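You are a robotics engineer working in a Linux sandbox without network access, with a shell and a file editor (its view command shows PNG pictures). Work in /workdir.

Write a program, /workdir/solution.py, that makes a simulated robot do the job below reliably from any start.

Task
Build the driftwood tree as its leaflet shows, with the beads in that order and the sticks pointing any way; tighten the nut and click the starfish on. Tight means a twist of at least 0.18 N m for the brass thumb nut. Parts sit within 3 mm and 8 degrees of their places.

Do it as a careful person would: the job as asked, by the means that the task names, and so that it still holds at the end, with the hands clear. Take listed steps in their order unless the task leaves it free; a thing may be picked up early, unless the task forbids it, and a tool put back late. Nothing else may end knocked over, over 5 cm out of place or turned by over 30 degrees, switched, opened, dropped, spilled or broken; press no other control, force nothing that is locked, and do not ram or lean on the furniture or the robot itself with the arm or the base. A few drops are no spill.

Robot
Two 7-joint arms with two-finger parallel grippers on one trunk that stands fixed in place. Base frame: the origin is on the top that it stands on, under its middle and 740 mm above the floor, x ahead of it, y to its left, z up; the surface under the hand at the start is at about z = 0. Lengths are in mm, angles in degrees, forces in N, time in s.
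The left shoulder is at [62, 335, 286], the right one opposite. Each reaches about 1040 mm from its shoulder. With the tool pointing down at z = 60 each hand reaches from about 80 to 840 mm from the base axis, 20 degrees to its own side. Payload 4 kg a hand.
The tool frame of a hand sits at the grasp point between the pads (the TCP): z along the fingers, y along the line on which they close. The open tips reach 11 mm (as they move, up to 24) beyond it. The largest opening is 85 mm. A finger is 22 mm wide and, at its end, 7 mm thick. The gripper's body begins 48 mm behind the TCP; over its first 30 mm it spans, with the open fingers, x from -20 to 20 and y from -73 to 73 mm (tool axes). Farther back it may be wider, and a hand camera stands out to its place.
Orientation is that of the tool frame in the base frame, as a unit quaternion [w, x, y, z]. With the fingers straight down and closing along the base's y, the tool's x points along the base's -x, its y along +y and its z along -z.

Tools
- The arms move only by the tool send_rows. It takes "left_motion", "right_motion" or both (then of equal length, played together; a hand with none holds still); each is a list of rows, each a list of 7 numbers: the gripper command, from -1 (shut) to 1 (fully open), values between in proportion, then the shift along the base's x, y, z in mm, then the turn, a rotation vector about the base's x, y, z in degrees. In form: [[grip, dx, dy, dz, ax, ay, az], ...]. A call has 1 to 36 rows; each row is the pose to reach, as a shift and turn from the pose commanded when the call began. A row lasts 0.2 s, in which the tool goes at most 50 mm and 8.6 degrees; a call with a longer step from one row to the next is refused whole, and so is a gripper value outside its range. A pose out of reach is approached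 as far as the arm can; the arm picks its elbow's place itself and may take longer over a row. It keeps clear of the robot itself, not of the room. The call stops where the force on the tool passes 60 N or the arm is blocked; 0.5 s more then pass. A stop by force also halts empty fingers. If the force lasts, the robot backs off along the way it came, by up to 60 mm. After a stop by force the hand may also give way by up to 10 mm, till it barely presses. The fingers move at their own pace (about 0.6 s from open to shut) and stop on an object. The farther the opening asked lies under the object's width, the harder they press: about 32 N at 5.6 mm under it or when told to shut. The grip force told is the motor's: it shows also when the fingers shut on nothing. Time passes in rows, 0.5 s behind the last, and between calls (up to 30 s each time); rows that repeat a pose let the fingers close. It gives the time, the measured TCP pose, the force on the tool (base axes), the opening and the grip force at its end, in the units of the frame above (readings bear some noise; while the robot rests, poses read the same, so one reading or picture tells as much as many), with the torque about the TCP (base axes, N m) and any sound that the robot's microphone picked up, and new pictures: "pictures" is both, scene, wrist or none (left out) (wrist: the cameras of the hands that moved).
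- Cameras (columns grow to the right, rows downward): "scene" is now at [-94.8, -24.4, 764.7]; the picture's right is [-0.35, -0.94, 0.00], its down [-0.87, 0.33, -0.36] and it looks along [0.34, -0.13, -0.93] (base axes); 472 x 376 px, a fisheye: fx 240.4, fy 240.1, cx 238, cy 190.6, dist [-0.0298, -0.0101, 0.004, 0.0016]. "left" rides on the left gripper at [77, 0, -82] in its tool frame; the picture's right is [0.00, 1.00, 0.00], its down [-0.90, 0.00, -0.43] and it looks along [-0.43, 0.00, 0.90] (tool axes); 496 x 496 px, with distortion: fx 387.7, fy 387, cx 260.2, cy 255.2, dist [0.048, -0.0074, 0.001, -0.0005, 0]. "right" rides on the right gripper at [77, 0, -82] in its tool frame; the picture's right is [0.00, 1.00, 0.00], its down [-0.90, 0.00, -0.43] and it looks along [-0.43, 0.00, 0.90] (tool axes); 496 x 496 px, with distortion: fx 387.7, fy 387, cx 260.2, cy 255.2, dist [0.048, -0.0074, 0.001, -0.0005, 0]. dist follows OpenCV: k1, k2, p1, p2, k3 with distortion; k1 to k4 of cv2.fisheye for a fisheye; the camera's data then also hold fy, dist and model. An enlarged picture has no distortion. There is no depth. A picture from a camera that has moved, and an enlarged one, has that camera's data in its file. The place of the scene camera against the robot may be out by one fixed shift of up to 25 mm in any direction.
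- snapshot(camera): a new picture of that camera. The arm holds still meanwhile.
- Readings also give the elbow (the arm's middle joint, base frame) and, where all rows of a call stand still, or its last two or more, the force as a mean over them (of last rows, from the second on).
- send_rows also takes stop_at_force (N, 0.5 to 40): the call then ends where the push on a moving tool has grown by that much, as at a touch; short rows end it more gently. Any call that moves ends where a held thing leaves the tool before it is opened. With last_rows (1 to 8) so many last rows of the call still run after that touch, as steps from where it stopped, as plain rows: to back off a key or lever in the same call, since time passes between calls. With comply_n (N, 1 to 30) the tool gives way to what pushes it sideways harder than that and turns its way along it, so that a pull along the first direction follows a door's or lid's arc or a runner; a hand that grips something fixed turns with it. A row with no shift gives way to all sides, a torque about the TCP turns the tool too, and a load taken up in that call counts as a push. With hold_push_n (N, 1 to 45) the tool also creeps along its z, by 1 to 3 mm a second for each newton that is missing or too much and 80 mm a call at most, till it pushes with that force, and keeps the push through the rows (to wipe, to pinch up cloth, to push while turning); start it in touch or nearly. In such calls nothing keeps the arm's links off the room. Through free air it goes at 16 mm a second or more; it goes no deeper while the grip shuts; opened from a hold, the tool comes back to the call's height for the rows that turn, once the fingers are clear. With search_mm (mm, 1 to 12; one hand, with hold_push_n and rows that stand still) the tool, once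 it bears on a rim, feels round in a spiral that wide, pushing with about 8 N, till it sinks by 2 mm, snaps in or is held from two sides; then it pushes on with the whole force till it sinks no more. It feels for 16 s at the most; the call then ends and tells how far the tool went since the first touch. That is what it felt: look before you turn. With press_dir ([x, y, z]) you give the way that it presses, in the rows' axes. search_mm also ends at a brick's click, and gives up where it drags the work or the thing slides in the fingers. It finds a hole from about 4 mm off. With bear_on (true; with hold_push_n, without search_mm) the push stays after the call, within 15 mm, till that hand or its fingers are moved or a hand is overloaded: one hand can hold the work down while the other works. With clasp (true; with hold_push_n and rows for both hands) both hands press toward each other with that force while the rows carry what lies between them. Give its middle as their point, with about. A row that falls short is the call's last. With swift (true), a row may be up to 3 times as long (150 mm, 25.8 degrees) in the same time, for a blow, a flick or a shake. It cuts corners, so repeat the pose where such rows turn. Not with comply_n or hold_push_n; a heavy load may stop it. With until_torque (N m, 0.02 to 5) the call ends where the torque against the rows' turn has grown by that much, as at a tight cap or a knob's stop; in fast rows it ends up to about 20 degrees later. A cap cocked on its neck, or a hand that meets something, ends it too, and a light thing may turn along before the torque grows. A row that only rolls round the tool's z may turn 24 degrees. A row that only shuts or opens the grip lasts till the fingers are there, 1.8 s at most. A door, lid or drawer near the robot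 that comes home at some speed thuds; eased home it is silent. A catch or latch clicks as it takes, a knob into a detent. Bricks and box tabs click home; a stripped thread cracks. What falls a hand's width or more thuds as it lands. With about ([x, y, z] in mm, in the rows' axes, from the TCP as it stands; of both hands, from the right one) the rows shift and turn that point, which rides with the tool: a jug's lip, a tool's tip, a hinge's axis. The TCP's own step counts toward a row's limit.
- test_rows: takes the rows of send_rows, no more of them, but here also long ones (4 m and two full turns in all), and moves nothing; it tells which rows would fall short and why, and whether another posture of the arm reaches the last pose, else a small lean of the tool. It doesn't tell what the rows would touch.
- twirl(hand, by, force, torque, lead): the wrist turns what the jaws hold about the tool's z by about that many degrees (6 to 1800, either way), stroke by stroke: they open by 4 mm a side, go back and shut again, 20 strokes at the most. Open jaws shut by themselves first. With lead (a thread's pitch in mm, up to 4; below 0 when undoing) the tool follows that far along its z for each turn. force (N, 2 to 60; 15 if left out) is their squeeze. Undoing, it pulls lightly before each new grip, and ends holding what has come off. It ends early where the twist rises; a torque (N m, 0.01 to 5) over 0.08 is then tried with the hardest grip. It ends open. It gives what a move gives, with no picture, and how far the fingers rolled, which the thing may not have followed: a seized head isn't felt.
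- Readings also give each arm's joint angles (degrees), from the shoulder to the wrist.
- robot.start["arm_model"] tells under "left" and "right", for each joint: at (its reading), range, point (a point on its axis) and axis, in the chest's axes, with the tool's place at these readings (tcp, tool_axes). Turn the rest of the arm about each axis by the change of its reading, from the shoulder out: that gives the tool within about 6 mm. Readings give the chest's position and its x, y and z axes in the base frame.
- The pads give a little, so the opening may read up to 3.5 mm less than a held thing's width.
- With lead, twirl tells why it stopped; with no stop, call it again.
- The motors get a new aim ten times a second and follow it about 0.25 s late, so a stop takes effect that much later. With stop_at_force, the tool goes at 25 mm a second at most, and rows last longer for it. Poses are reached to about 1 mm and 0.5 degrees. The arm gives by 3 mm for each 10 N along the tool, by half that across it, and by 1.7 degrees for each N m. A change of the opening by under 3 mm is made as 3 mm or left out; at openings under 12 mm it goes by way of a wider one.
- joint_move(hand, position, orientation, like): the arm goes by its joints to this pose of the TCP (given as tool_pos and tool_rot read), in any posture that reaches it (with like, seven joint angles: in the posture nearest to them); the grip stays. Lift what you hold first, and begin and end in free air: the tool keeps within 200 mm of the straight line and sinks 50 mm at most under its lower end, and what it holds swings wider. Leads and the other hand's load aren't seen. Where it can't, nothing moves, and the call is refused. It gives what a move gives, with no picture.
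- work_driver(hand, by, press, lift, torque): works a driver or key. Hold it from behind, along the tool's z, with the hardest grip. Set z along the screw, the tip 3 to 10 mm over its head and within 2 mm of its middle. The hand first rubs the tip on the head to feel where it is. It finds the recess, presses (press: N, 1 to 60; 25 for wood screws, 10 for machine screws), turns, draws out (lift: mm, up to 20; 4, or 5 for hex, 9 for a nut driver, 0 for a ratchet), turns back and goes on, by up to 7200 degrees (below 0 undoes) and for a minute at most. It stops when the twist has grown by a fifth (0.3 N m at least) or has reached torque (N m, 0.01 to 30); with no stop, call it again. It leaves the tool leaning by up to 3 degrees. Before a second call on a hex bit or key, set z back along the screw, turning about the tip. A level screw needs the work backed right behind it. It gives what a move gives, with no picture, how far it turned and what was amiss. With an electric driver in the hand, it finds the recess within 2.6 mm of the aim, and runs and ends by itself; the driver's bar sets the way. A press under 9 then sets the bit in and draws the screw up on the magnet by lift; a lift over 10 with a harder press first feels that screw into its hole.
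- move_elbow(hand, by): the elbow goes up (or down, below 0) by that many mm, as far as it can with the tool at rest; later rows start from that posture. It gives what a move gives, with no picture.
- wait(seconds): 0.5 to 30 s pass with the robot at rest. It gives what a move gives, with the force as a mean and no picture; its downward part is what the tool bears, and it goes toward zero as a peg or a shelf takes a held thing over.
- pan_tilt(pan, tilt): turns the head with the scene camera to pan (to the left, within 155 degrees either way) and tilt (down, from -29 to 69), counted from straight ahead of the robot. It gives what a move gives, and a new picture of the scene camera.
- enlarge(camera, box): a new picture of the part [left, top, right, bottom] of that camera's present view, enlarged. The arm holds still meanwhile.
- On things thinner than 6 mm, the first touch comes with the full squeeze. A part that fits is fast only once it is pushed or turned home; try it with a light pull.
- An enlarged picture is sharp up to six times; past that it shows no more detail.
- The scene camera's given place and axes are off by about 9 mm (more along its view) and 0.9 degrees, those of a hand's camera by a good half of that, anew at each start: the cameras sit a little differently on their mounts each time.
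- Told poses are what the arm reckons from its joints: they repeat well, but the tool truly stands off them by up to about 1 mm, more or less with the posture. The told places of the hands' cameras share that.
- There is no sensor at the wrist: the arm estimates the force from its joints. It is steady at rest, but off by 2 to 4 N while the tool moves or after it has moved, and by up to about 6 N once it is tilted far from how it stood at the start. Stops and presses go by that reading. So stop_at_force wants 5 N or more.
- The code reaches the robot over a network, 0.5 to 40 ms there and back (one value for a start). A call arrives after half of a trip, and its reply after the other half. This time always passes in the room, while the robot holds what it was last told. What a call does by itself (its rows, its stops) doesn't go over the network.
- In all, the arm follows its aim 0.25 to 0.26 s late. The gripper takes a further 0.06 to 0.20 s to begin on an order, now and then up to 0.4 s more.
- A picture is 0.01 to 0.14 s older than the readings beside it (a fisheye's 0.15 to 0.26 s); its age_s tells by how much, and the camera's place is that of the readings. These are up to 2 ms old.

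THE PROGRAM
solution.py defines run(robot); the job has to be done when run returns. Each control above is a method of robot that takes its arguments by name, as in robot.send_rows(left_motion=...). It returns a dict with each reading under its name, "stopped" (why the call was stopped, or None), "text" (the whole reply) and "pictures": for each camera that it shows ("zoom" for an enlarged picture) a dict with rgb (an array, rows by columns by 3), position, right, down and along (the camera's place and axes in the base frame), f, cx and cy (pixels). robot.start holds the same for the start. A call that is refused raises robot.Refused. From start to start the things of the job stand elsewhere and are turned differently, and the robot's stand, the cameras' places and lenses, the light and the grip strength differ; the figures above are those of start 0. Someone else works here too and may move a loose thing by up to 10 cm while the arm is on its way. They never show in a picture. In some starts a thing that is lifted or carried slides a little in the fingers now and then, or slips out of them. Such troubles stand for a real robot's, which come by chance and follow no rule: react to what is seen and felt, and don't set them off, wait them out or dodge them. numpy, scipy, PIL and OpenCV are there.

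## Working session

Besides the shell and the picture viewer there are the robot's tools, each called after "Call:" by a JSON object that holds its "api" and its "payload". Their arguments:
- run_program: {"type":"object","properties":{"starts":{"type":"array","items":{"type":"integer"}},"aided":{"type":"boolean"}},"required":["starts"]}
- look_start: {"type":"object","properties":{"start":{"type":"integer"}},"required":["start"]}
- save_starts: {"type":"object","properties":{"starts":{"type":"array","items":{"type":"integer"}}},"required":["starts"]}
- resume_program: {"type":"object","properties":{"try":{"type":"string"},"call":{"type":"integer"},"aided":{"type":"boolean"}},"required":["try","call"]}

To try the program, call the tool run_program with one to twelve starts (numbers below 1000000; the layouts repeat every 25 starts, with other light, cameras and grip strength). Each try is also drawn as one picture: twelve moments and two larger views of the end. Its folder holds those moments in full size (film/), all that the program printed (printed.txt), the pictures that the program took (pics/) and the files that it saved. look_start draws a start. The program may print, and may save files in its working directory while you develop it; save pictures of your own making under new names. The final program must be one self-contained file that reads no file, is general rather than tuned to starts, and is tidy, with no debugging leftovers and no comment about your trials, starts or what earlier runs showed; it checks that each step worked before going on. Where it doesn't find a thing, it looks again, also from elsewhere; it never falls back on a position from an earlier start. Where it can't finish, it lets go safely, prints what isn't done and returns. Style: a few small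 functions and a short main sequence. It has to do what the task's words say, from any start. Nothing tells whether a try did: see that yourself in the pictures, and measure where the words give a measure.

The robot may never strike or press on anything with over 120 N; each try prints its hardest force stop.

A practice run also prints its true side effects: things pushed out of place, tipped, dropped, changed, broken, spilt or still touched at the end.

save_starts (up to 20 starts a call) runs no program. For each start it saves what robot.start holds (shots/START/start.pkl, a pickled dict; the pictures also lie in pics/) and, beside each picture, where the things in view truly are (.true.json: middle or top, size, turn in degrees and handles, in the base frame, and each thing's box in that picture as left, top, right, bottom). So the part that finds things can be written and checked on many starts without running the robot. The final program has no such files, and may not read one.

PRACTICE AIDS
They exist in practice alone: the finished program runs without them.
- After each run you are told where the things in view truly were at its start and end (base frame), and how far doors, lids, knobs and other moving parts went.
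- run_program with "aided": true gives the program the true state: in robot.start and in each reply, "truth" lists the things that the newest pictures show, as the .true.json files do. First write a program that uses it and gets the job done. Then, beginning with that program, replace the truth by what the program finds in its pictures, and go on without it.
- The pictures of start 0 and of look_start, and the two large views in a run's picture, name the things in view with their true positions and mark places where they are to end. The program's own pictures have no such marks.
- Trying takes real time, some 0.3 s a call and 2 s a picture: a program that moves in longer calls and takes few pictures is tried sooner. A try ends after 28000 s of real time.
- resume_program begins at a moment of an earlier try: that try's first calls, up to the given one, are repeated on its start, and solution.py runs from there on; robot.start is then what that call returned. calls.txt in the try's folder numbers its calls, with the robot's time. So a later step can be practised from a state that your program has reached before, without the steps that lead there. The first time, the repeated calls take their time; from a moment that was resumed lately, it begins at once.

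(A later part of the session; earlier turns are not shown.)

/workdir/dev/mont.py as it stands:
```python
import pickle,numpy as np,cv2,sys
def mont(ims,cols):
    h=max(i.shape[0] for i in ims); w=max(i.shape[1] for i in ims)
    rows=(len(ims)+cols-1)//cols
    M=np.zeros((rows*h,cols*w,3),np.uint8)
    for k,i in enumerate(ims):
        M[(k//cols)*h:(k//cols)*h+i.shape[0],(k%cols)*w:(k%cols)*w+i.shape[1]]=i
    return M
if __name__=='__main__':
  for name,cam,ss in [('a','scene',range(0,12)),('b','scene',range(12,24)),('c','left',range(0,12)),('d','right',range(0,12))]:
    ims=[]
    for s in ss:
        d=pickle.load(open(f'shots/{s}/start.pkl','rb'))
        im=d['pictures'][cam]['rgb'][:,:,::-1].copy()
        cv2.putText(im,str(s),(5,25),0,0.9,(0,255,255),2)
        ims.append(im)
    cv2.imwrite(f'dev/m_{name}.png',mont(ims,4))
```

Call:
{"api": "run_program", "payload": {"starts": [0], "aided": true}}

```text
start 0: the program ran to its end; ended at 43 s after 32 calls; force stops 0; side effects: none; picture: runs/005_start0/film.png
truly, at the start (base frame, mm): stone foot middle [306.0, -57.0, 114.0], turned -87.0 degrees; longest driftwood stick middle [452.0, 123.0, 8.0], turned -81.0 degrees; green sea glass bead middle [451.0, -472.0, 6.0], turned -167.0 degrees; long driftwood stick middle [175.0, -268.0, 8.0], turned 85.0 degrees; longish driftwood stick middle [190.0, 49.0, 8.0], turned -97.0 degrees; white sea glass bead middle [436.0, -225.0, 6.0], turned 9.0 degrees; shortish driftwood stick middle [352.0, -302.0, 8.0], turned 152.0 degrees; short driftwood stick middle [350.0, 241.0, 8.0], turned -74.0 degrees; shortest driftwood stick middle [152.0, 192.0, 8.0], turned 46.0 degrees; brass thumb nut middle [465.0, -66.0, 6.0], turned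 88.0 degrees; starfish topper middle [521.0, -385.0, 8.0], turned -97.0 degrees; driftwood tree leaflet middle [637.0, -60.0, 133.0], turned -89.0 degrees
truly, at the end (base frame, mm): stone foot middle [306.0, -57.0, 114.0], turned -87.0 degrees; longest driftwood stick middle [452.0, 123.0, 8.0], turned -81.0 degrees; green sea glass bead middle [451.0, -472.0, 6.0], turned -167.0 degrees; long driftwood stick middle [175.0, -268.0, 8.0], turned 85.0 degrees; longish driftwood stick middle [190.0, 49.0, 8.0], turned -97.0 degrees; shortish driftwood stick middle [352.0, -302.0, 8.0], turned 152.0 degrees; short driftwood stick middle [350.0, 241.0, 8.0], turned -74.0 degrees; shortest driftwood stick middle [152.0, 192.0, 8.0], turned 46.0 degrees; brass thumb nut middle [465.0, -66.0, 6.0], turned 88.0 degrees; starfish topper middle [521.0, -385.0, 8.0], turned -97.0 degrees; driftwood tree leaflet middle [637.0, -60.0, 133.0], turned -89.0 degrees; palm trunk middle [260.0, 385.0, 37.0], turned -90.0 degrees; palm crown middle [445.0, 419.0, 15.0], turned -90.0 degrees; palm crown middle [350.0, 419.0, 15.0], turned -90.0 degrees
 4.7 [399.9, -429.7, 379.5] [0.003, 0.0, 1.0, -0.001] F [0.7, 0.0, -2.4] T [0.05, 0.11, 0.14] w 85.1 0.0 [37.9, 7.3, 63.3, 89.0, -6.6, 87.4, -154.6] None
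 8.0 [400.4, -260.7, 330.7] [0.377, -0.598, 0.598, 0.379] F [-1.3, -1.1, 0.8] T [-0.21, 0.16, -0.11] w 85.1 0.1 [-1.7, 26.9, 41.9, 109.6, -55.8, 108.4, -28.7] None
 9.3 [400.0, 60.0, 300.0] [0.0, 0.0, 1.0, 0.0] F [-0.7, 2.1, -1.7] T [-0.23, 0.07, 0.06] w 23.7 0.0 [16.9, 20.8, -30.6, 85.4, 10.7, 76.7, 131.6] None
 12.4 [401.0, 60.0, 300.4] [0.003, 0.707, 0.707, 0.001] F [-1.8, 0.3, -0.7] T [0.01, -0.31, 0.0] w 23.7 0.1 [-1.0, 61.7, -111.4, 84.9, 61.8, 111.1, 175.3] None
 16.7 [400.1, 200.8, 400.1] [0.001, 0.001, 1.0, -0.003] F [-1.0, -0.3, -0.2] T [0.03, -0.04, 0.04] w 85.1 0.0 [-32.6, 35.7, -100.9, 80.8, 36.1, 103.5, 119.3] None
 24.1 [400.2, -299.6, 379.2] [-0.004, -0.001, 1.0, 0.001] F [-1.5, -0.2, -2.3] T [0.05, -0.13, -0.05] w 85.1 0.0 [-114.3, -28.2, -79.9, 87.5, -27.7, 97.3, -147.9] None
 26.6 [429.7, -59.3, 300.7] [0.303, 0.002, 0.953, -0.004] F [-1.3, -2.8, -0.7] T [0.52, -0.08, 0.45] w 85.1 0.0 [-81.9, -71.3, -51.3, 109.5, -70.4, 84.5, -156.6] None
 29.3 [430.0, -300.4, 379.2] [-0.001, 0.0, 1.0, 0.005] F [0.2, -1.4, -2.2] T [0.22, 0.06, 0.13] w 85.1 0.1 [-124.3, -39.3, -73.5, 83.2, -39.4, 106.1, -137.2] None
 33.5 [305.7, -201.0, 150.8] [0.329, -0.626, 0.628, 0.325] F [0.7, -0.2, -1.7] T [0.07, 0.12, 0.3] w 85.1 0.0 [-175.1, -42.6, -128.7, 137.9, -59.1, 88.1, 8.5] None
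 36.7 [400.1, -399.8, 249.7] [-0.003, 0.001, 1.0, 0.001] F [-0.4, 0.6, 0.1] T [-0.01, 0.12, 0.0] w 85.1 0.1 [-137.3, -47.8, -74.9, 106.0, -45.5, 90.2, -110.9] None
 39.5 [488.5, -422.1, 112.6] [0.23, -0.492, 0.814, 0.206] F [-1.4, -0.4, -0.2] T [-0.01, -0.13, 0.0] w 85.1 0.0 [-175.5, -71.8, -94.5, 101.2, -80.9, 117.5, -24.3] None
 41.8 [515.1, -399.7, 199.9] [-0.001, 0.0, 1.0, -0.003] F [-1.1, 1.2, -4.7] T [-0.14, -0.17, 0.12] w 85.1 0.0 [-148.6, -66.9, -75.3, 91.5, -65.7, 102.6, -114.1] None
 43.4 [514.4, -384.6, 39.4] [-0.22, 0.061, 0.973, 0.013] F [-0.2, -0.8, 0.4] T [0.01, -0.13, 0.08] w 85.1 0.2 [-158.2, -81.4, -96.2, 72.2, -62.3, 105.5, -135.7] None
```

```bash
cd /workdir; cat > dev/v2.py <<'E'
import pickle,numpy as np,cv2,sys
sys.path.insert(0,'dev')
from mont import mont
from scipy.spatial.transform import Rotation as Rot
L=pickle.load(open('runs/005_start0/log.pkl','rb'))
def pic(r): return list(r['pictures'].values())[0]
def proj(p,X):
    d=np.asarray(X)-p['position']; z=d@p['along']
    return np.array([p['cx']+p['f']*(d@p['right'])/z,p['cy']+p['f']*(d@p['down'])/z])
ims=[]
for k,(t,r) in enumerate(L):
    if t in('grip_side','grip_back'):
        p=pic(r); st=L[k+2][1]; q=st['left_tool_rot']; R=Rot.from_quat([q[1],q[2],q[3],q[0]]).as_matrix(); P=np.array(st['left_tool_pos'])
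        im=cv2.resize(p['rgb'][:,:,::-1],None,fx=2,fy=2,interpolation=cv2.INTER_CUBIC); im=(255*(im/255.)**0.55).astype(np.uint8)
        ax=0 if t=='grip_side' else 1
        for a in range(-100,101,20):
            for z in range(-220,41,20):
                v=np.zeros(3); v[ax]=a; v[2]=z
                u=proj(p,P+R@v)*2+.5
                cv2.circle(im,(int(u[0]),int(u[1])),2,(0,0,255) if a and z else (0,255,0),-1)
                if a==-100: cv2.putText(im,str(z),(int(u[0])-40,int(u[1])),0,0.45,(0,255,255),1)
                if z==40: cv2.putText(im,str(a),(int(u[0])-12,int(u[1])-8),0,0.4,(0,255,255),1)
        ims.append(im[250:992,200:850])
cv2.imwrite('dev/m.png',mont(ims,3))
cv2.imwrite('dev/m2.png',mont([pic(r)['rgb'][:,:,::-1] for t,r in L if t in('','rod_side','rod_top','foot','star')][1:],4))
E
python3 dev/v2.py
```

```text
(no output)
```

View /workdir/dev/m.png

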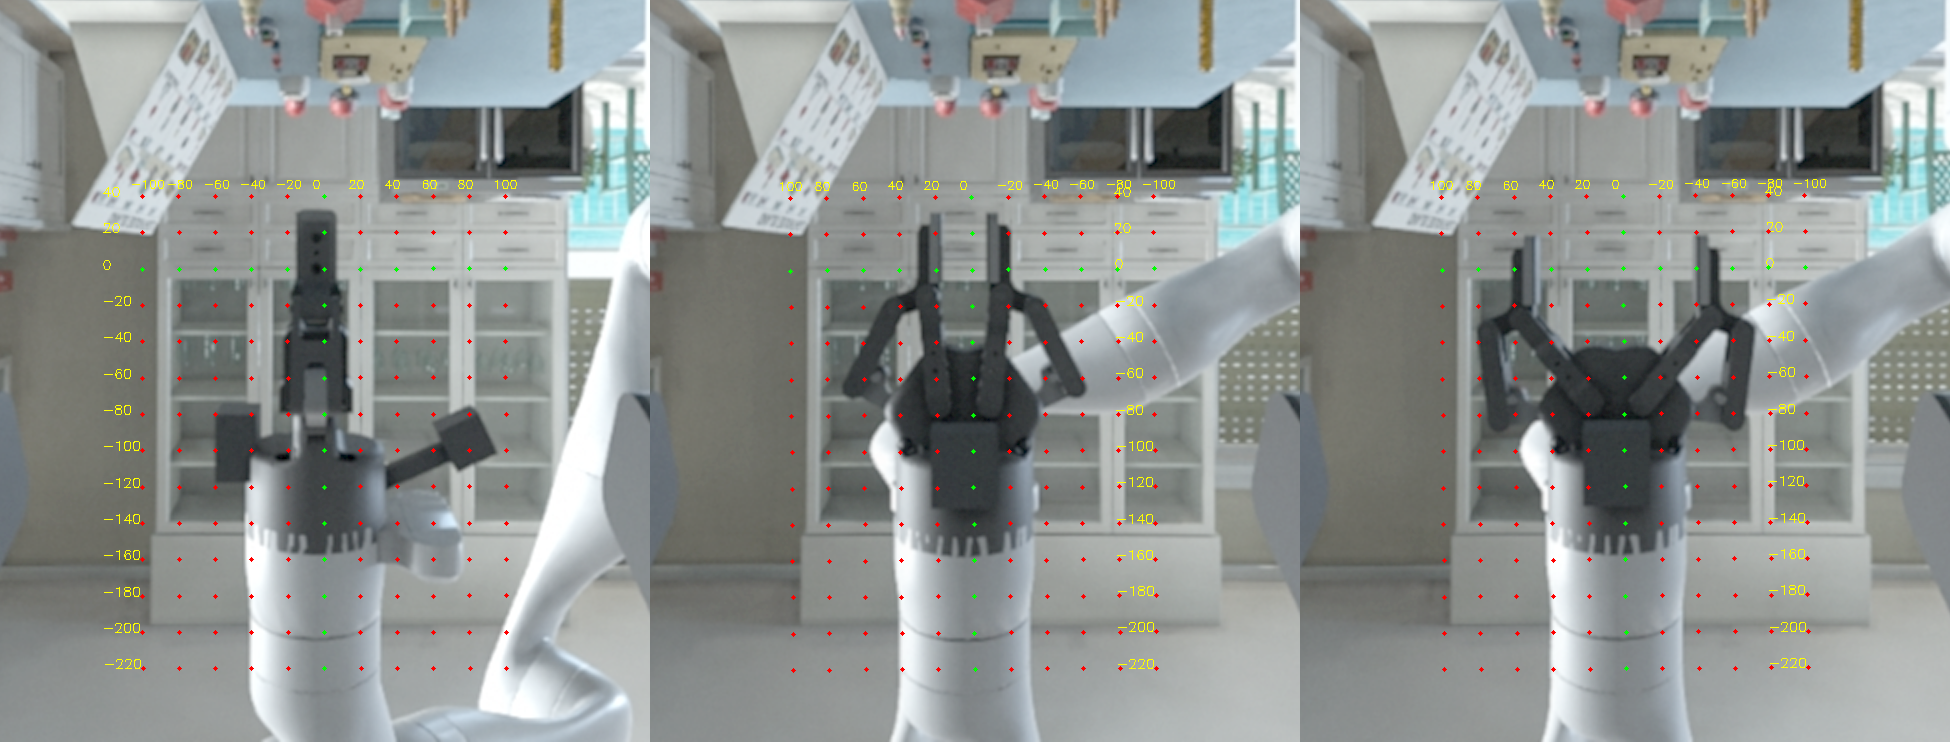

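View /workdir/dev/m2.png

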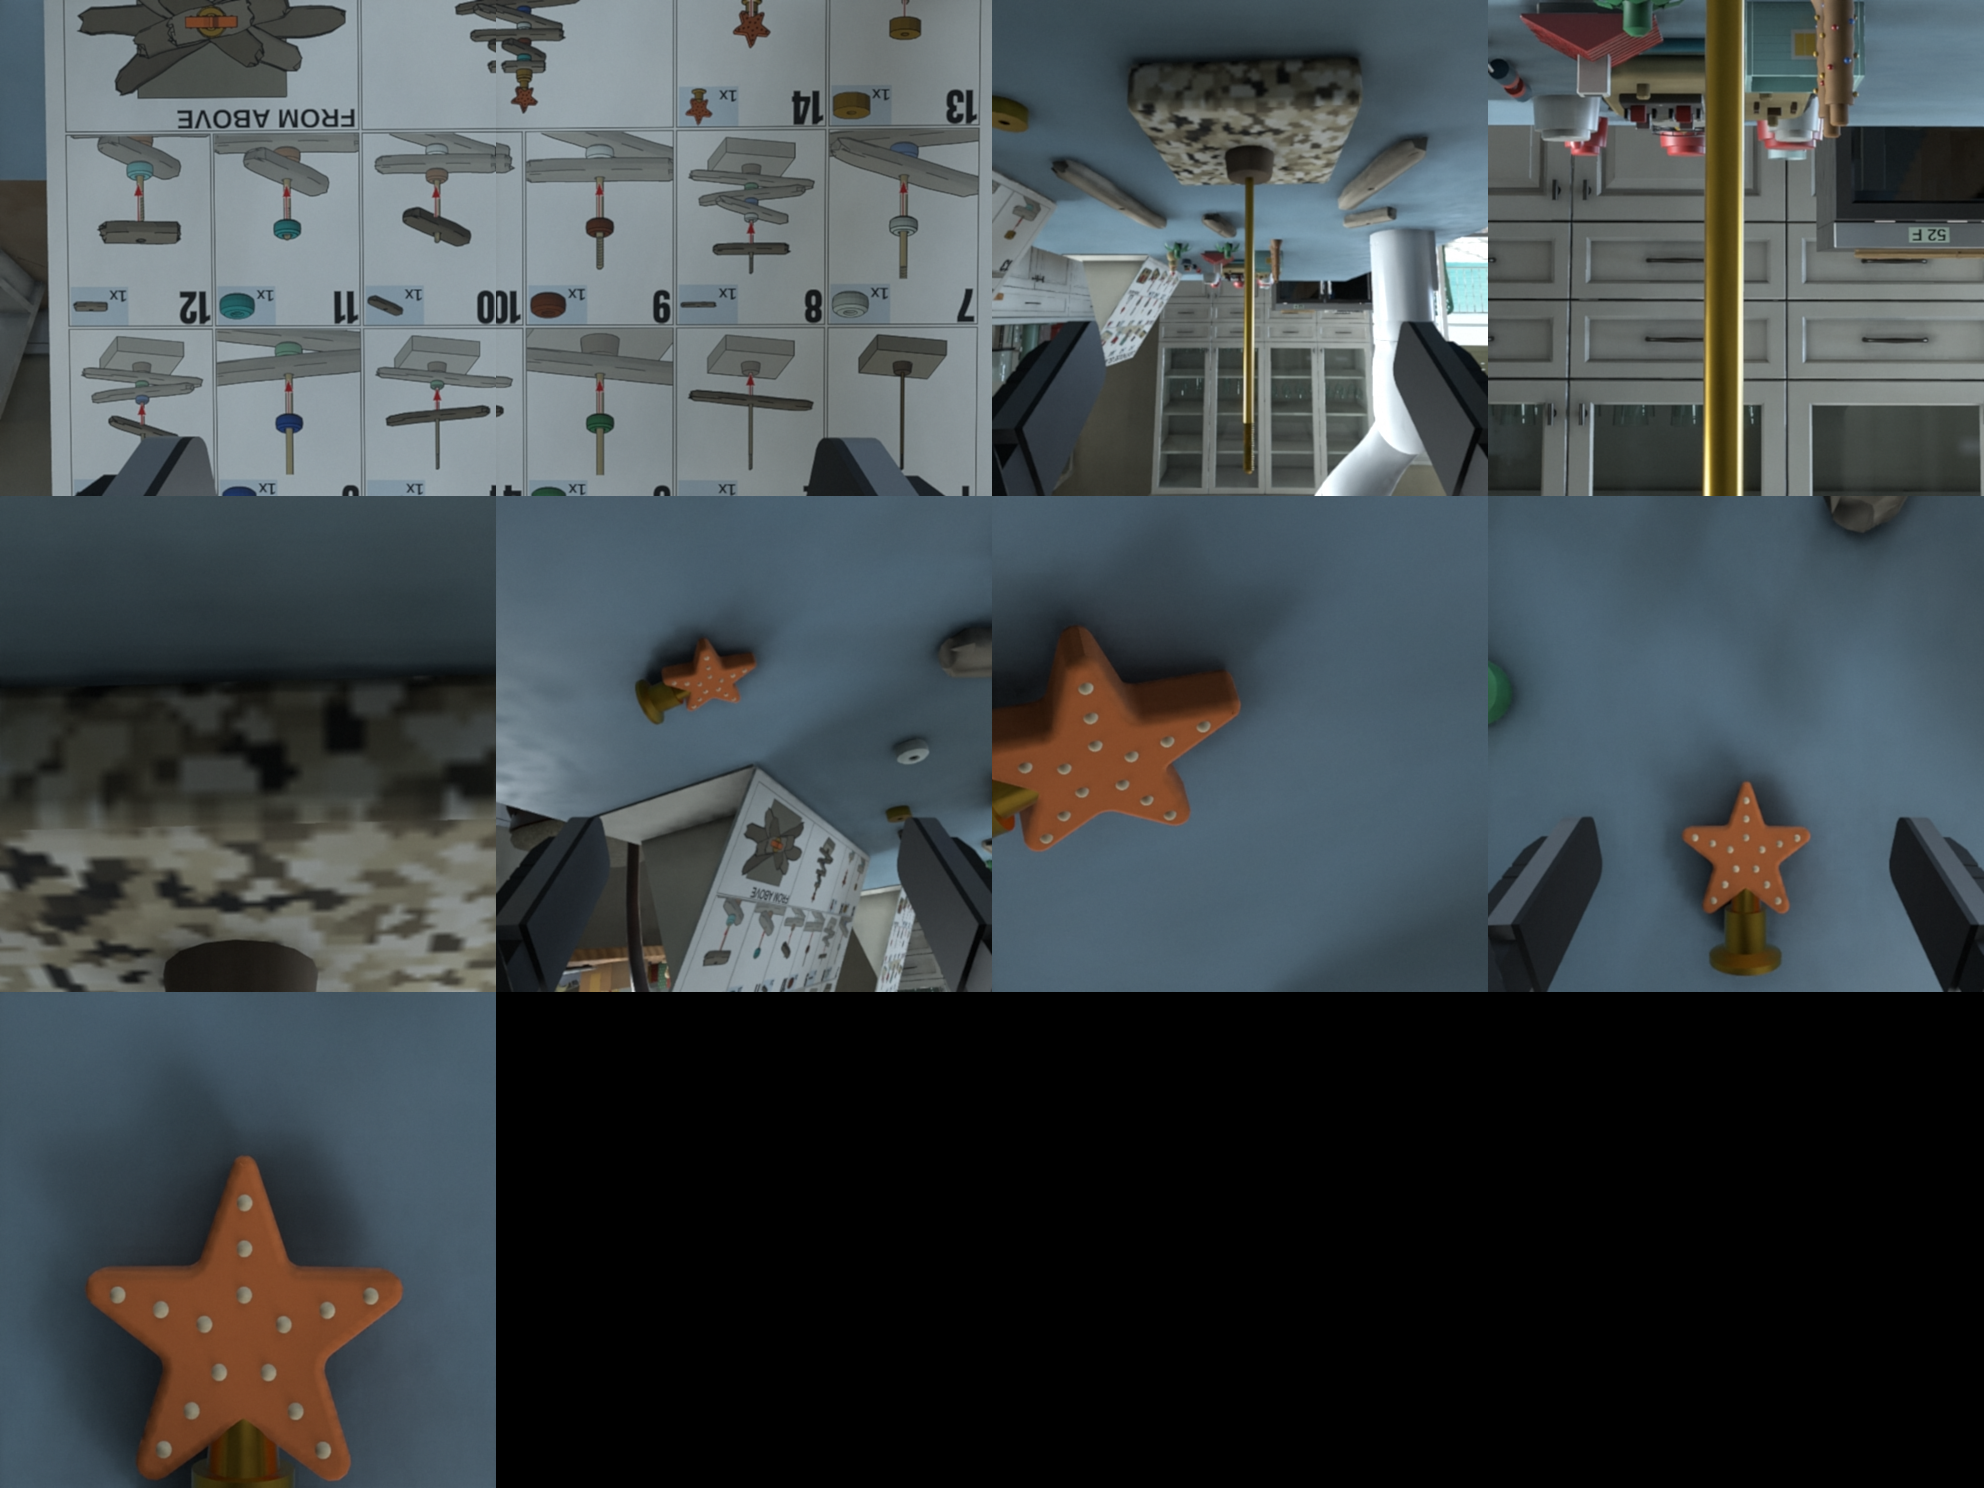

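```bash
cd /workdir; cat > dev/base.py <<'E'
import numpy as np, cv2, pickle
from scipy.spatial.transform import Rotation as Rot
def rz(a): return Rot.from_euler('z',a,degrees=True).as_matrix()
def ry(a): return Rot.from_euler('y',a,degrees=True).as_matrix()
def ori(head,tilt=0):
    return rz(head)@ry(-tilt)@np.diag([1.,-1.,-1.])
SH={'left':np.array([62,335,286.]),'right':np.array([62,-335,286.])}
SG={'left':np.array([-1,1,1,1,1,1,1.]),'right':np.array([1,1,-1,1,-1,1,-1.])}
L1,L2,L3=421.,314.,310.
def wrap(a): return (np.asarray(a)+180)%360-180
def ik(h,p,R,sw=0):
    S=SH[h]; W=p-L3*R[:,2]; d=np.linalg.norm(W-S); u=(W-S)/d
    a=(L1**2-L2**2+d*d)/(2*d); r=np.sqrt(max(L1**2-a*a,1))
    v=np.array([0,0,1.])-u[2]*u; v/=np.linalg.norm(v)
    v=v*np.cos(np.radians(sw))+np.cross(u,v)*np.sin(np.radians(sw))
    E=S+a*u+r*v; up=(E-S)/L1; fo=(W-E)/np.linalg.norm(W-E); n=np.cross(up,fo); n/=np.linalg.norm(n)
    A=np.c_[np.cross(n,up),n,up]; Bm=np.c_[np.cross(n,fo),n,fo]
    q1=Rot.from_matrix(A).as_euler('ZYZ',degrees=True)
    if abs(q1[2])>90: q1=np.array([wrap(q1[0]+180),-q1[1],wrap(q1[2]+180)])
    q5=Rot.from_matrix(Bm.T@R@rz(180)).as_euler('ZYZ',degrees=True)
    return SG[h]*np.r_[q1,np.degrees(np.arccos(up@fo)),q5],E
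def swivel(h,p,R,E):
    S=SH[h]; W=p-L3*R[:,2]; u=(W-S)/np.linalg.norm(W-S); v=np.array([0,0,1.])-u[2]*u; v/=np.linalg.norm(v)
    return np.degrees(np.arctan2((E-S)@np.cross(u,v),(E-S)@v))
def quat(R):
    q=Rot.from_matrix(R).as_quat(); return [float(x) for x in (q[3],q[0],q[1],q[2])]
def gw(w): return float(np.clip(w/42.5-1,-1,1))
class B:
    def __init__(s,robot):
        s.r=robot; s.last=robot.start; s.g={h:(-1 if robot.start[h+'_grasp_force']>5 else gw(robot.start[h+'_gripper_width'])) for h in('left','right')}; s.n=0; s.log=[]
    def pose(s,h):
        q=s.last[h+'_tool_rot']
        return np.array(s.last[h+'_tool_pos']),Rot.from_quat([q[1],q[2],q[3],q[0]]).as_matrix()
    def move(s,h,p,R=None,g=None,step=40,turn=8,**k):
        p0,R0=s.pose(h)
        if R is None: R=R0
        if g is not None: s.g[h]=g
        d=np.array(p,float)-p0; w=Rot.from_matrix(R@R0.T).as_rotvec(degrees=True)
        n=int(max(1,np.ceil(np.linalg.norm(d)/step),np.ceil(np.linalg.norm(w)/turn)))
        done=0
        while done<n:
            m=min(36,n-done)
            rows=[[float(s.g[h]),*map(float,d*(i+1)/n),*map(float,w*(i+1)/n)] for i in range(m)]
            s.last=s.r.send_rows(**{h+'_motion':rows},**k); done+=m
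            if s.last['stopped']: print('STOPPED',s.last['stopped']); break
        p1,R1=s.pose(h)
        s.say(h,'mv err %s %.2f'%(np.round(p1-p,1),np.degrees(Rot.from_matrix(R1@R.T).magnitude())))
        return s.last
    def rows(s,h,rows,**k):
        s.last=s.r.send_rows(**{h+'_motion':[[float(x) for x in r] for r in rows]},**k); s.say(h,'rows'); s.extra(); return s.last
    def extra(s):
        for l in s.last['text'].split('\n'):
            if not l.startswith(('left_','right_','time','chest','head')): print('   |',l)
    def jm(s,h,p,R,sw=0):
        q,E=ik(h,np.array(p,float),R,sw)
        s.last=s.r.joint_move(hand=h,position=[float(x) for x in p],orientation=quat(R),like=[float(x) for x in q])
        print('like',np.round(q)); s.say(h,'jm')
    def grip(s,h,g):
        s.g[h]=g
        s.last=s.r.send_rows(**{h+'_motion':[[float(g),0,0,0,0,0,0]]}); s.say(h,'grip'); return s.last
    def say(s,h,tag=''):
        l=s.last; p,R=s.pose(h)
        print(tag,'t',l['time'],l[h+'_tool_pos'],'F',l[h+'_wrist_force'],'T',l[h+'_ft_torque'],'w',l[h+'_gripper_width'],l[h+'_grasp_force'],np.round(l[h+'_joint angles']).astype(int),'sw %.0f'%swivel(h,p,R,np.array(l[h+'_elbow'])),l['stopped'] or '',l.get('sound',''))
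    def snap(s,c,tag=''):
        r=s.r.snapshot(camera=c); s.log.append((tag,r,s.last)); return r
    def zoom(s,c,box,tag=''):
        r=s.r.enlarge(camera=c,box=box); s.log.append((tag,r,s.last)); return r
    def save(s):
        pickle.dump(s.log,open('log.pkl','wb'))
def truth(r,name):
    t=r['truth']; t=t['things'] if isinstance(t,dict) else t
    for x in t:
        if x['name'].startswith(name): return x
E
cat > dev/e3.py <<'E'
def tcp_for(pt,head,tilt):
    R=ori(head,tilt); return np.array(pt,float)-R@np.array([-11*np.sign(tilt),0,24.]),R
def run(robot):
    b=B(robot); UP=np.array([0,0,1.])
    b.move('right',[450,-400,400])
    b.move('left',[450,150,400])
    rod=np.array([306,-57,0.])
    for h,pt,head,head2,seat,hh in [('left',[452,123,1.5],-81,-60,46,16),('right',[451,-472,1.5],-10,60,62,12)]:
        p,R=tcp_for(pt,head,50)
        b.jm(h,p+UP*350,R)
        b.move(h,p+UP*60,R,g=gw(48)); b.snap(h)
        b.move(h,p,R,step=10,stop_at_force=10); b.snap(h)
        b.grip(h,-1); b.snap(h)
        b.move(h,p+UP*260,R); b.snap(h); b.zoom(h,[180,240,340,400])
        p,R=tcp_for(rod+UP*1.5,head2,50)
        f=rz(head2)
        b.move(h,p+UP*240+f@[-22,24,0],R); b.snap(h); b.zoom(h,[150,220,330,400])
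        b.move(h,p+UP*232,R); b.zoom(h,[210,290,310,390])
        b.move(h,p+UP*205,R,step=3,stop_at_force=6); b.extra(); b.snap(h)
        b.move(h,p+UP*(seat-5),R,step=5,stop_at_force=8); b.extra(); b.snap(h); b.zoom('scene',[170,110,250,190])
        b.grip(h,gw(42))
        p1,_=b.pose(h)
        b.move(h,p1-R[:,2]*60,R)
        b.move(h,p1-R[:,2]*60+UP*300,R)
        b.move(h,[350,300 if h=='left' else -300,400],R)
    b.save()
E
cat dev/base.py dev/e3.py > solution.py; cat > dev/pm.py <<'E'
import cv2,glob,sys
sys.path.insert(0,'/workdir/dev')
from mont import mont
d=sys.argv[1]; f=sorted(glob.glob(f'/workdir/runs/{d}*/pics/*.png'))
f=[x for x in f if '/000_' not in x]
sl=slice(*[int(x) if x else None for x in sys.argv[2].split(':')]) if len(sys.argv)>2 else slice(None)
sz=int(sys.argv[3]) if len(sys.argv)>3 else 372
ims=[]
for x in f[sl]:
    im=cv2.imread(x); s=sz/max(im.shape); im=cv2.resize(im,None,fx=s,fy=s,interpolation=cv2.INTER_AREA)
    cv2.putText(im,x.split('/')[-1][:-4],(3,15),0,0.5,(0,255,255),1); ims.append(im)
print(len(f)); cv2.imwrite('/workdir/dev/m.png',mont(ims,min(len(ims),1900//sz)))
E
```

```text
(no output)
```

Call:
{"api": "run_program", "payload": {"starts": [0], "aided": true}}

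```text
start 0: the program ran to its end; ended at 67 s after 53 calls; force stops 0; side effects: none; picture: runs/006_start0/film.png
truly, at the start (base frame, mm): stone foot middle [306.0, -57.0, 114.0], turned -87.0 degrees; longest driftwood stick middle [452.0, 123.0, 8.0], turned -81.0 degrees; green sea glass bead middle [451.0, -472.0, 6.0], turned -167.0 degrees; long driftwood stick middle [175.0, -268.0, 8.0], turned 85.0 degrees; longish driftwood stick middle [190.0, 49.0, 8.0], turned -97.0 degrees; white sea glass bead middle [436.0, -225.0, 6.0], turned 9.0 degrees; shortish driftwood stick middle [352.0, -302.0, 8.0], turned 152.0 degrees; short driftwood stick middle [350.0, 241.0, 8.0], turned -74.0 degrees; shortest driftwood stick middle [152.0, 192.0, 8.0], turned 46.0 degrees; brass thumb nut middle [465.0, -66.0, 6.0], turned 88.0 degrees; starfish topper middle [521.0, -385.0, 8.0], turned -97.0 degrees; driftwood tree leaflet middle [637.0, -60.0, 133.0], turned -89.0 degrees
truly, at the end (base frame, mm): stone foot middle [306.0, -57.0, 114.0], turned -87.0 degrees; longest driftwood stick middle [305.0, -57.0, 52.0], turned -63.0 degrees; green sea glass bead middle [451.0, -472.0, 6.0], turned -167.0 degrees; long driftwood stick middle [175.0, -268.0, 8.0], turned 85.0 degrees; blue sea glass bead middle [370.0, -381.0, 6.0], turned 43.0 degrees; longish driftwood stick middle [190.0, 49.0, 8.0], turned -97.0 degrees; white sea glass bead middle [436.0, -225.0, 6.0], turned 9.0 degrees; shortish driftwood stick middle [352.0, -302.0, 8.0], turned 152.0 degrees; brown sea glass bead middle [357.0, -450.0, 6.0], turned 146.0 degrees; short driftwood stick middle [350.0, 241.0, 8.0], turned -74.0 degrees; teal sea glass bead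 middle [208.0, -399.0, 6.0], turned -93.0 degrees; shortest driftwood stick middle [152.0, 192.0, 8.0], turned 46.0 degrees; brass thumb nut middle [465.0, -66.0, 6.0], turned 88.0 degrees; starfish topper middle [521.0, -385.0, 8.0], turned -97.0 degrees; palm trunk middle [260.0, 385.0, 37.0], turned -90.0 degrees; palm crown middle [350.0, 419.0, 15.0], turned -90.0 degrees
sw -149  
like [-33. -17.  -0. 128. -41.  27.  53.]
jm t 42.0 [439.7, -470.1, 375.0] F [-0.9, -0.1, -1.3] T [0.0, 0.04, 0.12] w 85.1 0.0 [-30 -16   4 128 -40  27  53] sw 2  
mv err [3.000e-01 1.000e-01 1.664e+02] 0.37 t 45.4 [440.2, -469.9, 251.8] F [-0.8, 0.9, 1.8] T [-0.02, 0.33, 0.12] w 48.0 0.0 [ -38   -1   -4  145 -122   21  140] sw 0  
mv err [  1.6  -1.  208.2] 1.09 t 48.1 [441.5, -471.0, 233.6] F [-2.0, -1.5, -1.3] T [0.1, -0.12, 0.18] w 48.0 0.0 [ -94   10  -67  145 -156   17  176] sw 11  
grip t 49.3 [441.6, -471.1, 233.5] F [-0.6, 0.7, -2.1] T [0.06, 0.09, 0.06] w 0.0 26.4 [ -94   10  -67  145 -156   17  176] sw 11  
mv err [ 0.4 -0.6  0.8] 0.26 t 50.6 [440.3, -470.6, 286.2] F [-0.2, -1.2, -1.9] T [0.25, 0.19, 0.12] w 0.0 25.3 [-136   15 -112  139 -142    2  162] sw 18  
mv err [ 133.1 -306.8   17. ] 53.95 t 51.8 [401.7, -380.7, 282.4] F [-0.3, -0.5, -0.6] T [0.0, 0.11, 0.21] w 0.0 26.0 [-134   29 -124  145 -120   -7  146] sw 37  
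mv err [  98.8 -302.3   26.3] 51.80 t 52.5 [399.1, -369.1, 283.7] F [-2.3, -0.9, -1.8] T [0.2, 0.01, 0.19] w 0.0 26.1 [-131   31 -125  145 -121  -10  146] sw 41  
mv err [  88.  -262.7   50.7] 44.10 t 57.7 [388.3, -329.5, 281.1] F [-1.1, -1.6, -0.5] T [0.06, 0.09, 0.24] w 0.0 26.3 [-129   31 -127  145 -144  -10  171] sw 41  
   | right hand out of reach, approached as far as the arm can: row 6 (row 6: joint 4 at its end (1 is at the shoulder); short by 5.0 mm and 1.0 degrees)
   | right joints allow a turn about the tool's z of: [360.0, -60.0]
mv err [  87.5 -255.9  195.7] 43.67 t 59.6 [387.8, -322.7, 278.1] F [-1.0, -1.1, 0.5] T [0.01, 0.16, 0.1] w 0.0 26.0 [-128   30 -127  145 -149  -10  175] sw 40  
   | right hand out of reach, approached as far as the arm can: row 2 (row 2: joint 4, 7 at its end (1 is at the shoulder); short by 6.0 mm and 1.0 degrees)
   | right joints allow a turn about the tool's z of: [360.0, -60.0]
grip t 60.7 [387.4, -322.4, 278.2] F [-1.2, -1.2, -0.4] T [0.06, 0.02, 0.15] w 41.6 0.1 [-129   30 -127  145 -149  -10  175] sw 40  
mv err [ 0.8 -0.5 -1.3] 0.30 t 62.8 [365.2, -362.7, 315.5] F [-1.1, 0.2, 0.0] T [-0.14, 0.16, -0.04] w 41.6 0.0 [ -70   95 -155  119 -124  -96  175] sw 151  
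mv err [-1.   0.5  1. ] 0.42 t 65.1 [363.4, -361.7, 617.8] F [-1.6, 0.0, -2.7] T [0.24, -0.04, -0.05] w 41.6 0.1 [ -58   58 -169   68 -126 -116  176] sw 164  
mv err [ 0.3 -0.7 -0.1] 0.60 t 66.8 [350.3, -300.7, 399.9] F [0.9, 0.2, 0.3] T [-0.15, 0.15, 0.16] w 41.6 0.1 [ -64   80 -160  116 -127  -93  162] sw 151
```

```bash
cd /workdir; head -22 runs/006_start0/printed.txt; python3 dev/pm.py 006 0:10
```

```text
mv err [-0.3 -0.1  0.3] 0.34 t 1.3 [449.7, -400.1, 400.3] F [0.3, -0.1, -2.5] T [0.08, 0.09, 0.03] w 85.1 0.1 [  34   15   61   78  -14   94 -155] sw -21  
mv err [-0.5 -0.1  0.2] 0.36 t 2.6 [449.5, 149.9, 400.2] F [-0.6, -0.4, -1.9] T [0.0, -0.04, 0.18] w 85.1 0.1 [  6  18 -28  70   8  94 148] sw -12  
like [ -5.   9.   0. 105. -53.  72. 107.]
jm t 6.4 [450.1, 134.3, 375.7] F [-1.4, 1.6, -2.0] T [-0.62, -0.04, 0.11] w 85.1 0.1 [ -9   9  -3 104 -53  72 107] sw -1  
mv err [ 0.2  0.  -0.8] 0.12 t 8.5 [450.4, 134.2, 84.6] F [-1.2, 0.7, -1.1] T [-0.33, -0.23, 0.17] w 48.3 0.1 [-11  44  -6 124 -81  47 164] sw -5  
mv err [-0.1 -0.4  0.2] 0.11 t 11.5 [450.1, 133.8, 25.6] F [-1.6, 0.9, -1.6] T [-0.57, -0.11, 0.25] w 48.3 0.0 [-11  54  -6 124 -89  45 176] sw -6  
grip t 12.6 [450.1, 133.8, 25.3] F [-1.5, 1.3, -1.3] T [-0.56, -0.11, 0.24] w 25.9 31.5 [-11  54  -6 124 -89  45 176] sw -6  
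mv err [-0.6  0.9  0. ] 0.14 t 14.5 [449.6, 135.1, 285.4] F [-0.1, 2.6, -3.5] T [-0.83, 0.09, -0.07] w 25.9 31.7 [ -8  16  -2 115 -58  63 122] sw -1  
mv err [-0.  -0.6  1.1] 0.57 t 16.9 [310.1, -16.7, 266.5] F [-1.0, 0.6, -3.0] T [-0.57, -0.04, 0.02] w 25.9 31.6 [  18    0  -27  141 -130   15  140] sw 0  
mv err [ 0.3  0.3 -1. ] 0.46 t 18.1 [300.6, -46.9, 256.4] F [-0.7, 1.6, -0.8] T [-0.32, -0.05, 0.03] w 25.9 32.0 [  29    4  -26  139 -170   13  174] sw -2  
mv err [ 0.6 -0.3  0.3] 0.11 t 20.5 [300.9, -47.5, 230.7] F [1.0, 0.1, -1.8] T [-0.44, 0.06, -0.06] w 25.9 32.4 [  53    8   -2  143 -168   21  172] sw -1  
   | left joints allow a turn about the tool's z of: [10.0, -350.0]
mv err [  0.8  -0.5 135.6] 0.45 t 22.4 [301.1, -47.7, 202.0] F [-0.7, 3.4, 2.5] T [-0.07, 0.22, -0.02] w 25.9 31.5 [  56   14    1  145 -171   29  176] sw -0  
   | left hand out of reach, approached as far as the arm can: row 7 (row 7: joint 4, 7 at its end (1 is at the shoulder); short by 6.0 mm and 0.0 degrees)
   | left joints allow a turn about the tool's z of: [10.0, -350.0]
grip t 23.6 [301.8, -48.4, 201.7] F [-1.2, 1.4, -1.9] T [-0.63, -0.1, 0.11] w 41.9 0.0 [  55   13    1  145 -170   28  175] sw -0  
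mv err [ 19.9 -34.1 -31.4] 0.59 t 24.3 [298.7, -42.7, 208.9] F [-1.1, 1.9, -0.1] T [-0.45, 0.01, -0.07] w 41.9 0.0 [  55   11    1  145 -170   26  174] sw -0  
mv err [0.3 0.1 0.4] 0.41 t 28.4 [279.1, -8.5, 540.7] F [-2.1, 2.1, -1.1] T [-0.35, -0.18, 0.12] w 41.9 0.1 [ 122  -29   30  100 -139  -63  146] sw -44  
mv err [-0.9  0.  -0.9] 0.51 t 30.9 [349.1, 300.0, 399.1] F [-0.3, 2.1, -0.7] T [-0.46, -0.26, 0.1] w 41.9 0.0 [ 111  -80   20  118 -131  -90  164] sw -149  
like [-33. -17.  -0. 128. -41.  27.  53.]
jm t 42.0 [439.7, -470.1, 375.0] F [-0.9, -0.1, -1.3] T [0.0, 0.04, 0.12] w 85.1 0.0 [-30 -16   4 128 -40  27  53] sw 2  
mv err [3.000e-01 1.000e-01 1.664e+02] 0.37 t 45.4 [440.2, -469.9, 251.8] F [-0.8, 0.9, 1.8] T [-0.02, 0.33, 0.12] w 48.0 0.0 [ -38   -1   -4  145 -122   21  140] sw 0  
22
```

View /workdir/dev/m.png

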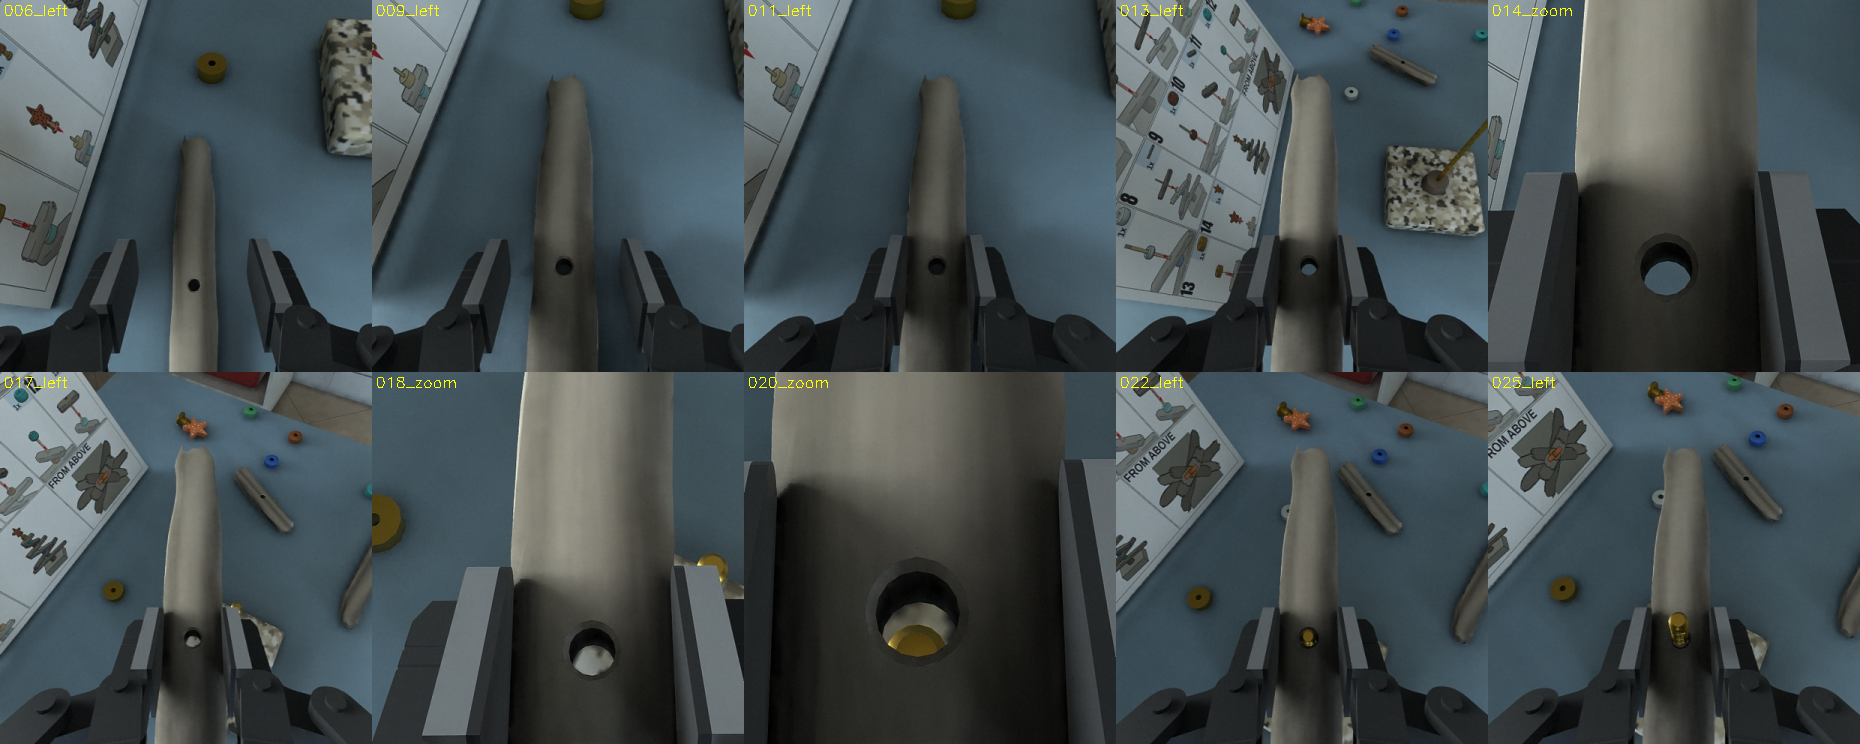

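```bash
cd /workdir; cat > dev/e4.py <<'E'
def proj(p,X):
    d=np.asarray(X)-p['position']; z=d@p['along']
    return np.array([p['cx']+p['f']*(d@p['right'])/z,p['cy']+p['f']*(d@p['down'])/z])
def run(robot):
    b=B(robot); UP=np.array([0,0,1.])
    for h,s in (('left',1),('right',-1)):
        p,R=b.pose(h); b.move(h,[p[0],p[1],400])
    T={}
    for h,s in (('left',1),('right',-1)):
        b.jm(h,[330,s*400,470],ori(0,25.5))
    for h,s in (('left',1),('right',-1)):
        for x,y in ((440,280),(440,70),(200,120),(240,330)):
            b.move(h,[x,s*y,450],ori(-s*20,25.5)); r=b.snap(h,'survey')
            for t in r['truth']: T[t['name']+(str(t['centre']) if 'palm' in t['name'] else '')]=t
        b.move(h,[330,s*400,470])
    tip=np.array(T['stone foot']['centre'][:2]+[227.])
    for h,s in (('left',1),('right',-1)):
        d=tip-SH[h]; h0=np.degrees(np.arctan2(d[1],d[0]))
        first=True
        for dh,tilt,up in ((0,10,150),(-70,0,45),(-70,30,45),(0,0,45),(70,30,45),(70,0,45)):
            R=ori(h0+dh,tilt); p=tip+UP*up-rz(h0+dh)@[15,0,0]
            if first: b.jm(h,p,R); first=False
            else: b.move(h,p,R)
            r=b.snap(h,'cal'); u=proj(r['pictures'][h],tip); k=45
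            b.zoom(h,[int(u[0]-k),int(u[1]-k),int(u[0]+k),int(u[1]+k)],'calz')
        b.move(h,p+UP*150)
        if h=='left':
            for d in ([0,0,0],[0,0,0],[.3,0,0],[.3,0,0],[.3,0,0],[-.3,0,0],[-.3,0,0],[-.3,0,0],[0,1,0],[0,-1,0],[0,0,-1],[0,0,1],[20,0,0],[-20,0,0],[0,20,0],[0,-20,0],[0,0,0]):
                b.rows(h,[[1,*d,0,0,0]])
        b.jm(h,[330,s*400,470],ori(0,25.5))
    b.log.append(('truth',T,None))
    b.save()
E
cat dev/base.py dev/e4.py > solution.py
```

```text
(no output)
```

Call:
{"api": "run_program", "payload": {"starts": [1], "aided": true}}

```text
start 1: the program ran to its end; ended at 89 s after 79 calls; force stops 0; side effects: none; picture: runs/007_start1/film.png
truly, at the start (base frame, mm): stone foot middle [173.0, 51.0, 114.0], turned 7.0 degrees; longest driftwood stick middle [430.0, 183.0, 8.0], turned -99.0 degrees; green sea glass bead middle [397.0, -61.0, 6.0], turned 170.0 degrees; long driftwood stick middle [260.0, -205.0, 8.0], turned -88.0 degrees; blue sea glass bead middle [380.0, -309.0, 6.0], turned 38.0 degrees; longish driftwood stick middle [350.0, 162.0, 8.0], turned -85.0 degrees; white sea glass bead middle [527.0, -355.0, 6.0], turned 51.0 degrees; shortish driftwood stick middle [390.0, -180.0, 8.0], turned -175.0 degrees; brown sea glass bead middle [146.0, -230.0, 6.0], turned -18.0 degrees; short driftwood stick middle [166.0, 237.0, 8.0], turned 86.0 degrees; shortest driftwood stick middle [318.0, 374.0, 8.0], turned 60.0 degrees; brass thumb nut middle [289.0, -27.0, 6.0], turned -41.0 degrees; starfish topper middle [385.0, 11.0, 8.0], turned 120.0 degrees; driftwood tree leaflet middle [607.0, -30.0, 133.0], turned -95.0 degrees
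truly, at the end (base frame, mm): stone foot middle [173.0, 51.0, 114.0], turned 7.0 degrees; longest driftwood stick middle [430.0, 183.0, 8.0], turned -99.0 degrees; green sea glass bead middle [397.0, -61.0, 6.0], turned 170.0 degrees; long driftwood stick middle [260.0, -205.0, 8.0], turned -88.0 degrees; blue sea glass bead middle [380.0, -309.0, 6.0], turned 38.0 degrees; longish driftwood stick middle [350.0, 162.0, 8.0], turned -85.0 degrees; white sea glass bead middle [527.0, -355.0, 6.0], turned 51.0 degrees; shortish driftwood stick middle [390.0, -180.0, 8.0], turned -175.0 degrees; brown sea glass bead middle [146.0, -230.0, 6.0], turned -18.0 degrees; short driftwood stick middle [166.0, 237.0, 8.0], turned 86.0 degrees; teal sea glass bead middle [91.0, -53.0, 6.0], turned -92.0 degrees; shortest driftwood stick middle [318.0, 374.0, 8.0], turned 60.0 degrees; brass thumb nut middle [289.0, -27.0, 6.0], turned -41.0 degrees; starfish topper middle [385.0, 11.0, 8.0], turned 120.0 degrees
.0, 422.1] F [-0.4, 0.2, -0.6] T [0.13, 0.15, -0.04] w 85.2 0.0 [ 55  -2 -15  87   0  95 -71] sw 1  
   | left joints allow a turn about the tool's z of: [240.0, -100.0]
rows t 60.9 [177.7, 50.7, 421.1] F [-1.3, -0.6, -0.5] T [0.25, -0.23, 0.17] w 85.2 0.1 [ 53  -1 -13  86   0  95 -68] sw 0  
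   | left joints allow a turn about the tool's z of: [240.0, -100.0]
rows t 61.7 [157.6, 51.0, 421.8] F [1.7, -0.2, 0.4] T [0.03, 0.13, 0.01] w 85.2 0.0 [ 55  -2 -15  87   0  95 -71] sw 1  
   | left joints allow a turn about the tool's z of: [240.0, -100.0]
rows t 62.5 [156.9, 71.3, 421.5] F [0.6, -1.8, -0.9] T [0.32, -0.03, 0.0] w 85.2 0.0 [ 54  -5 -14  90  -1  95 -69] sw 2  
   | left joints allow a turn about the tool's z of: [240.0, -110.0]
rows t 63.2 [156.7, 51.0, 421.5] F [-0.6, 0.8, -0.4] T [-0.03, -0.07, -0.09] w 85.2 0.1 [ 55  -2 -15  87   0  95 -71] sw 1  
   | left joints allow a turn about the tool's z of: [240.0, -100.0]
rows t 63.9 [157.0, 51.3, 421.4] F [-0.6, 0.8, -0.3] T [-0.02, -0.1, -0.08] w 85.2 0.1 [ 54  -2 -15  87   0  95 -71] sw 1  
   | left joints allow a turn about the tool's z of: [240.0, -100.0]
like [-26. -22.   0.  98. -11.  80.  25.]
jm t 69.5 [330.3, 400.9, 470.3] F [-1.4, 0.0, 0.5] T [0.07, -0.21, -0.06] w 85.2 0.0 [-26 -21   1  98 -11  80  26] sw -0  
like [74.  3.  0. 92.  0. 76.  0.]
jm t 72.9 [169.1, 36.2, 377.0] F [0.2, -1.2, 0.0] T [0.21, 0.01, -0.1] w 85.2 0.1 [68  2 -5 92  0 76  0] sw 1  
mv err [ 0.5  0.4 -0.6] 0.17 t 75.2 [158.5, 50.4, 271.4] F [0.0, -0.5, 1.3] T [0.02, -0.2, 0.01] w 85.2 0.0 [ 77  14   2  97   0  69 -71] sw 0  
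mv err [-0.3 -0.5  0.9] 0.26 t 76.7 [157.7, 49.5, 272.9] F [1.5, 0.6, -1.3] T [-0.08, 0.03, -0.32] w 85.2 0.0 [  99   14    0  106   33   67 -109] sw 1  
mv err [ 0.5 -0.2 -0.4] 0.49 t 79.4 [169.4, 36.4, 271.6] F [-0.4, 0.1, -1.0] T [-0.22, 0.0, -0.02] w 85.2 0.0 [ 58  13 -18  99   5  68  -4] sw 6  
mv err [-0.5  0.3  0.5] 0.37 t 82.0 [184.6, 42.5, 272.5] F [-1.2, -0.3, -0.1] T [0.05, -0.26, -0.15] w 85.2 0.1 [ 17  19 -40 104 -20  62  97] sw 15  
mv err [ 0.5  0.1 -0.4] 0.26 t 83.5 [185.6, 42.3, 271.6] F [0.5, 1.0, -0.5] T [-0.35, 0.01, -0.27] w 85.2 0.0 [ 44  17 -35  97  10  70  62] sw 12  
mv err [-0.1 -0.4  0.4] 0.25 t 84.8 [185.0, 41.8, 422.4] F [0.3, -0.4, -1.7] T [0.05, 0.07, -0.23] w 85.2 0.0 [ 44  14 -36  72   8  96  65] sw 13  
like [-26. -22.  -0.  98. -11.  80.  25.]
jm t 88.8 [330.6, -400.6, 470.5] F [1.4, 0.9, 0.3] T [-0.36, -0.03, -0.31] w 85.2 0.1 [-26 -21   1  98 -11  80  26] sw 1
```

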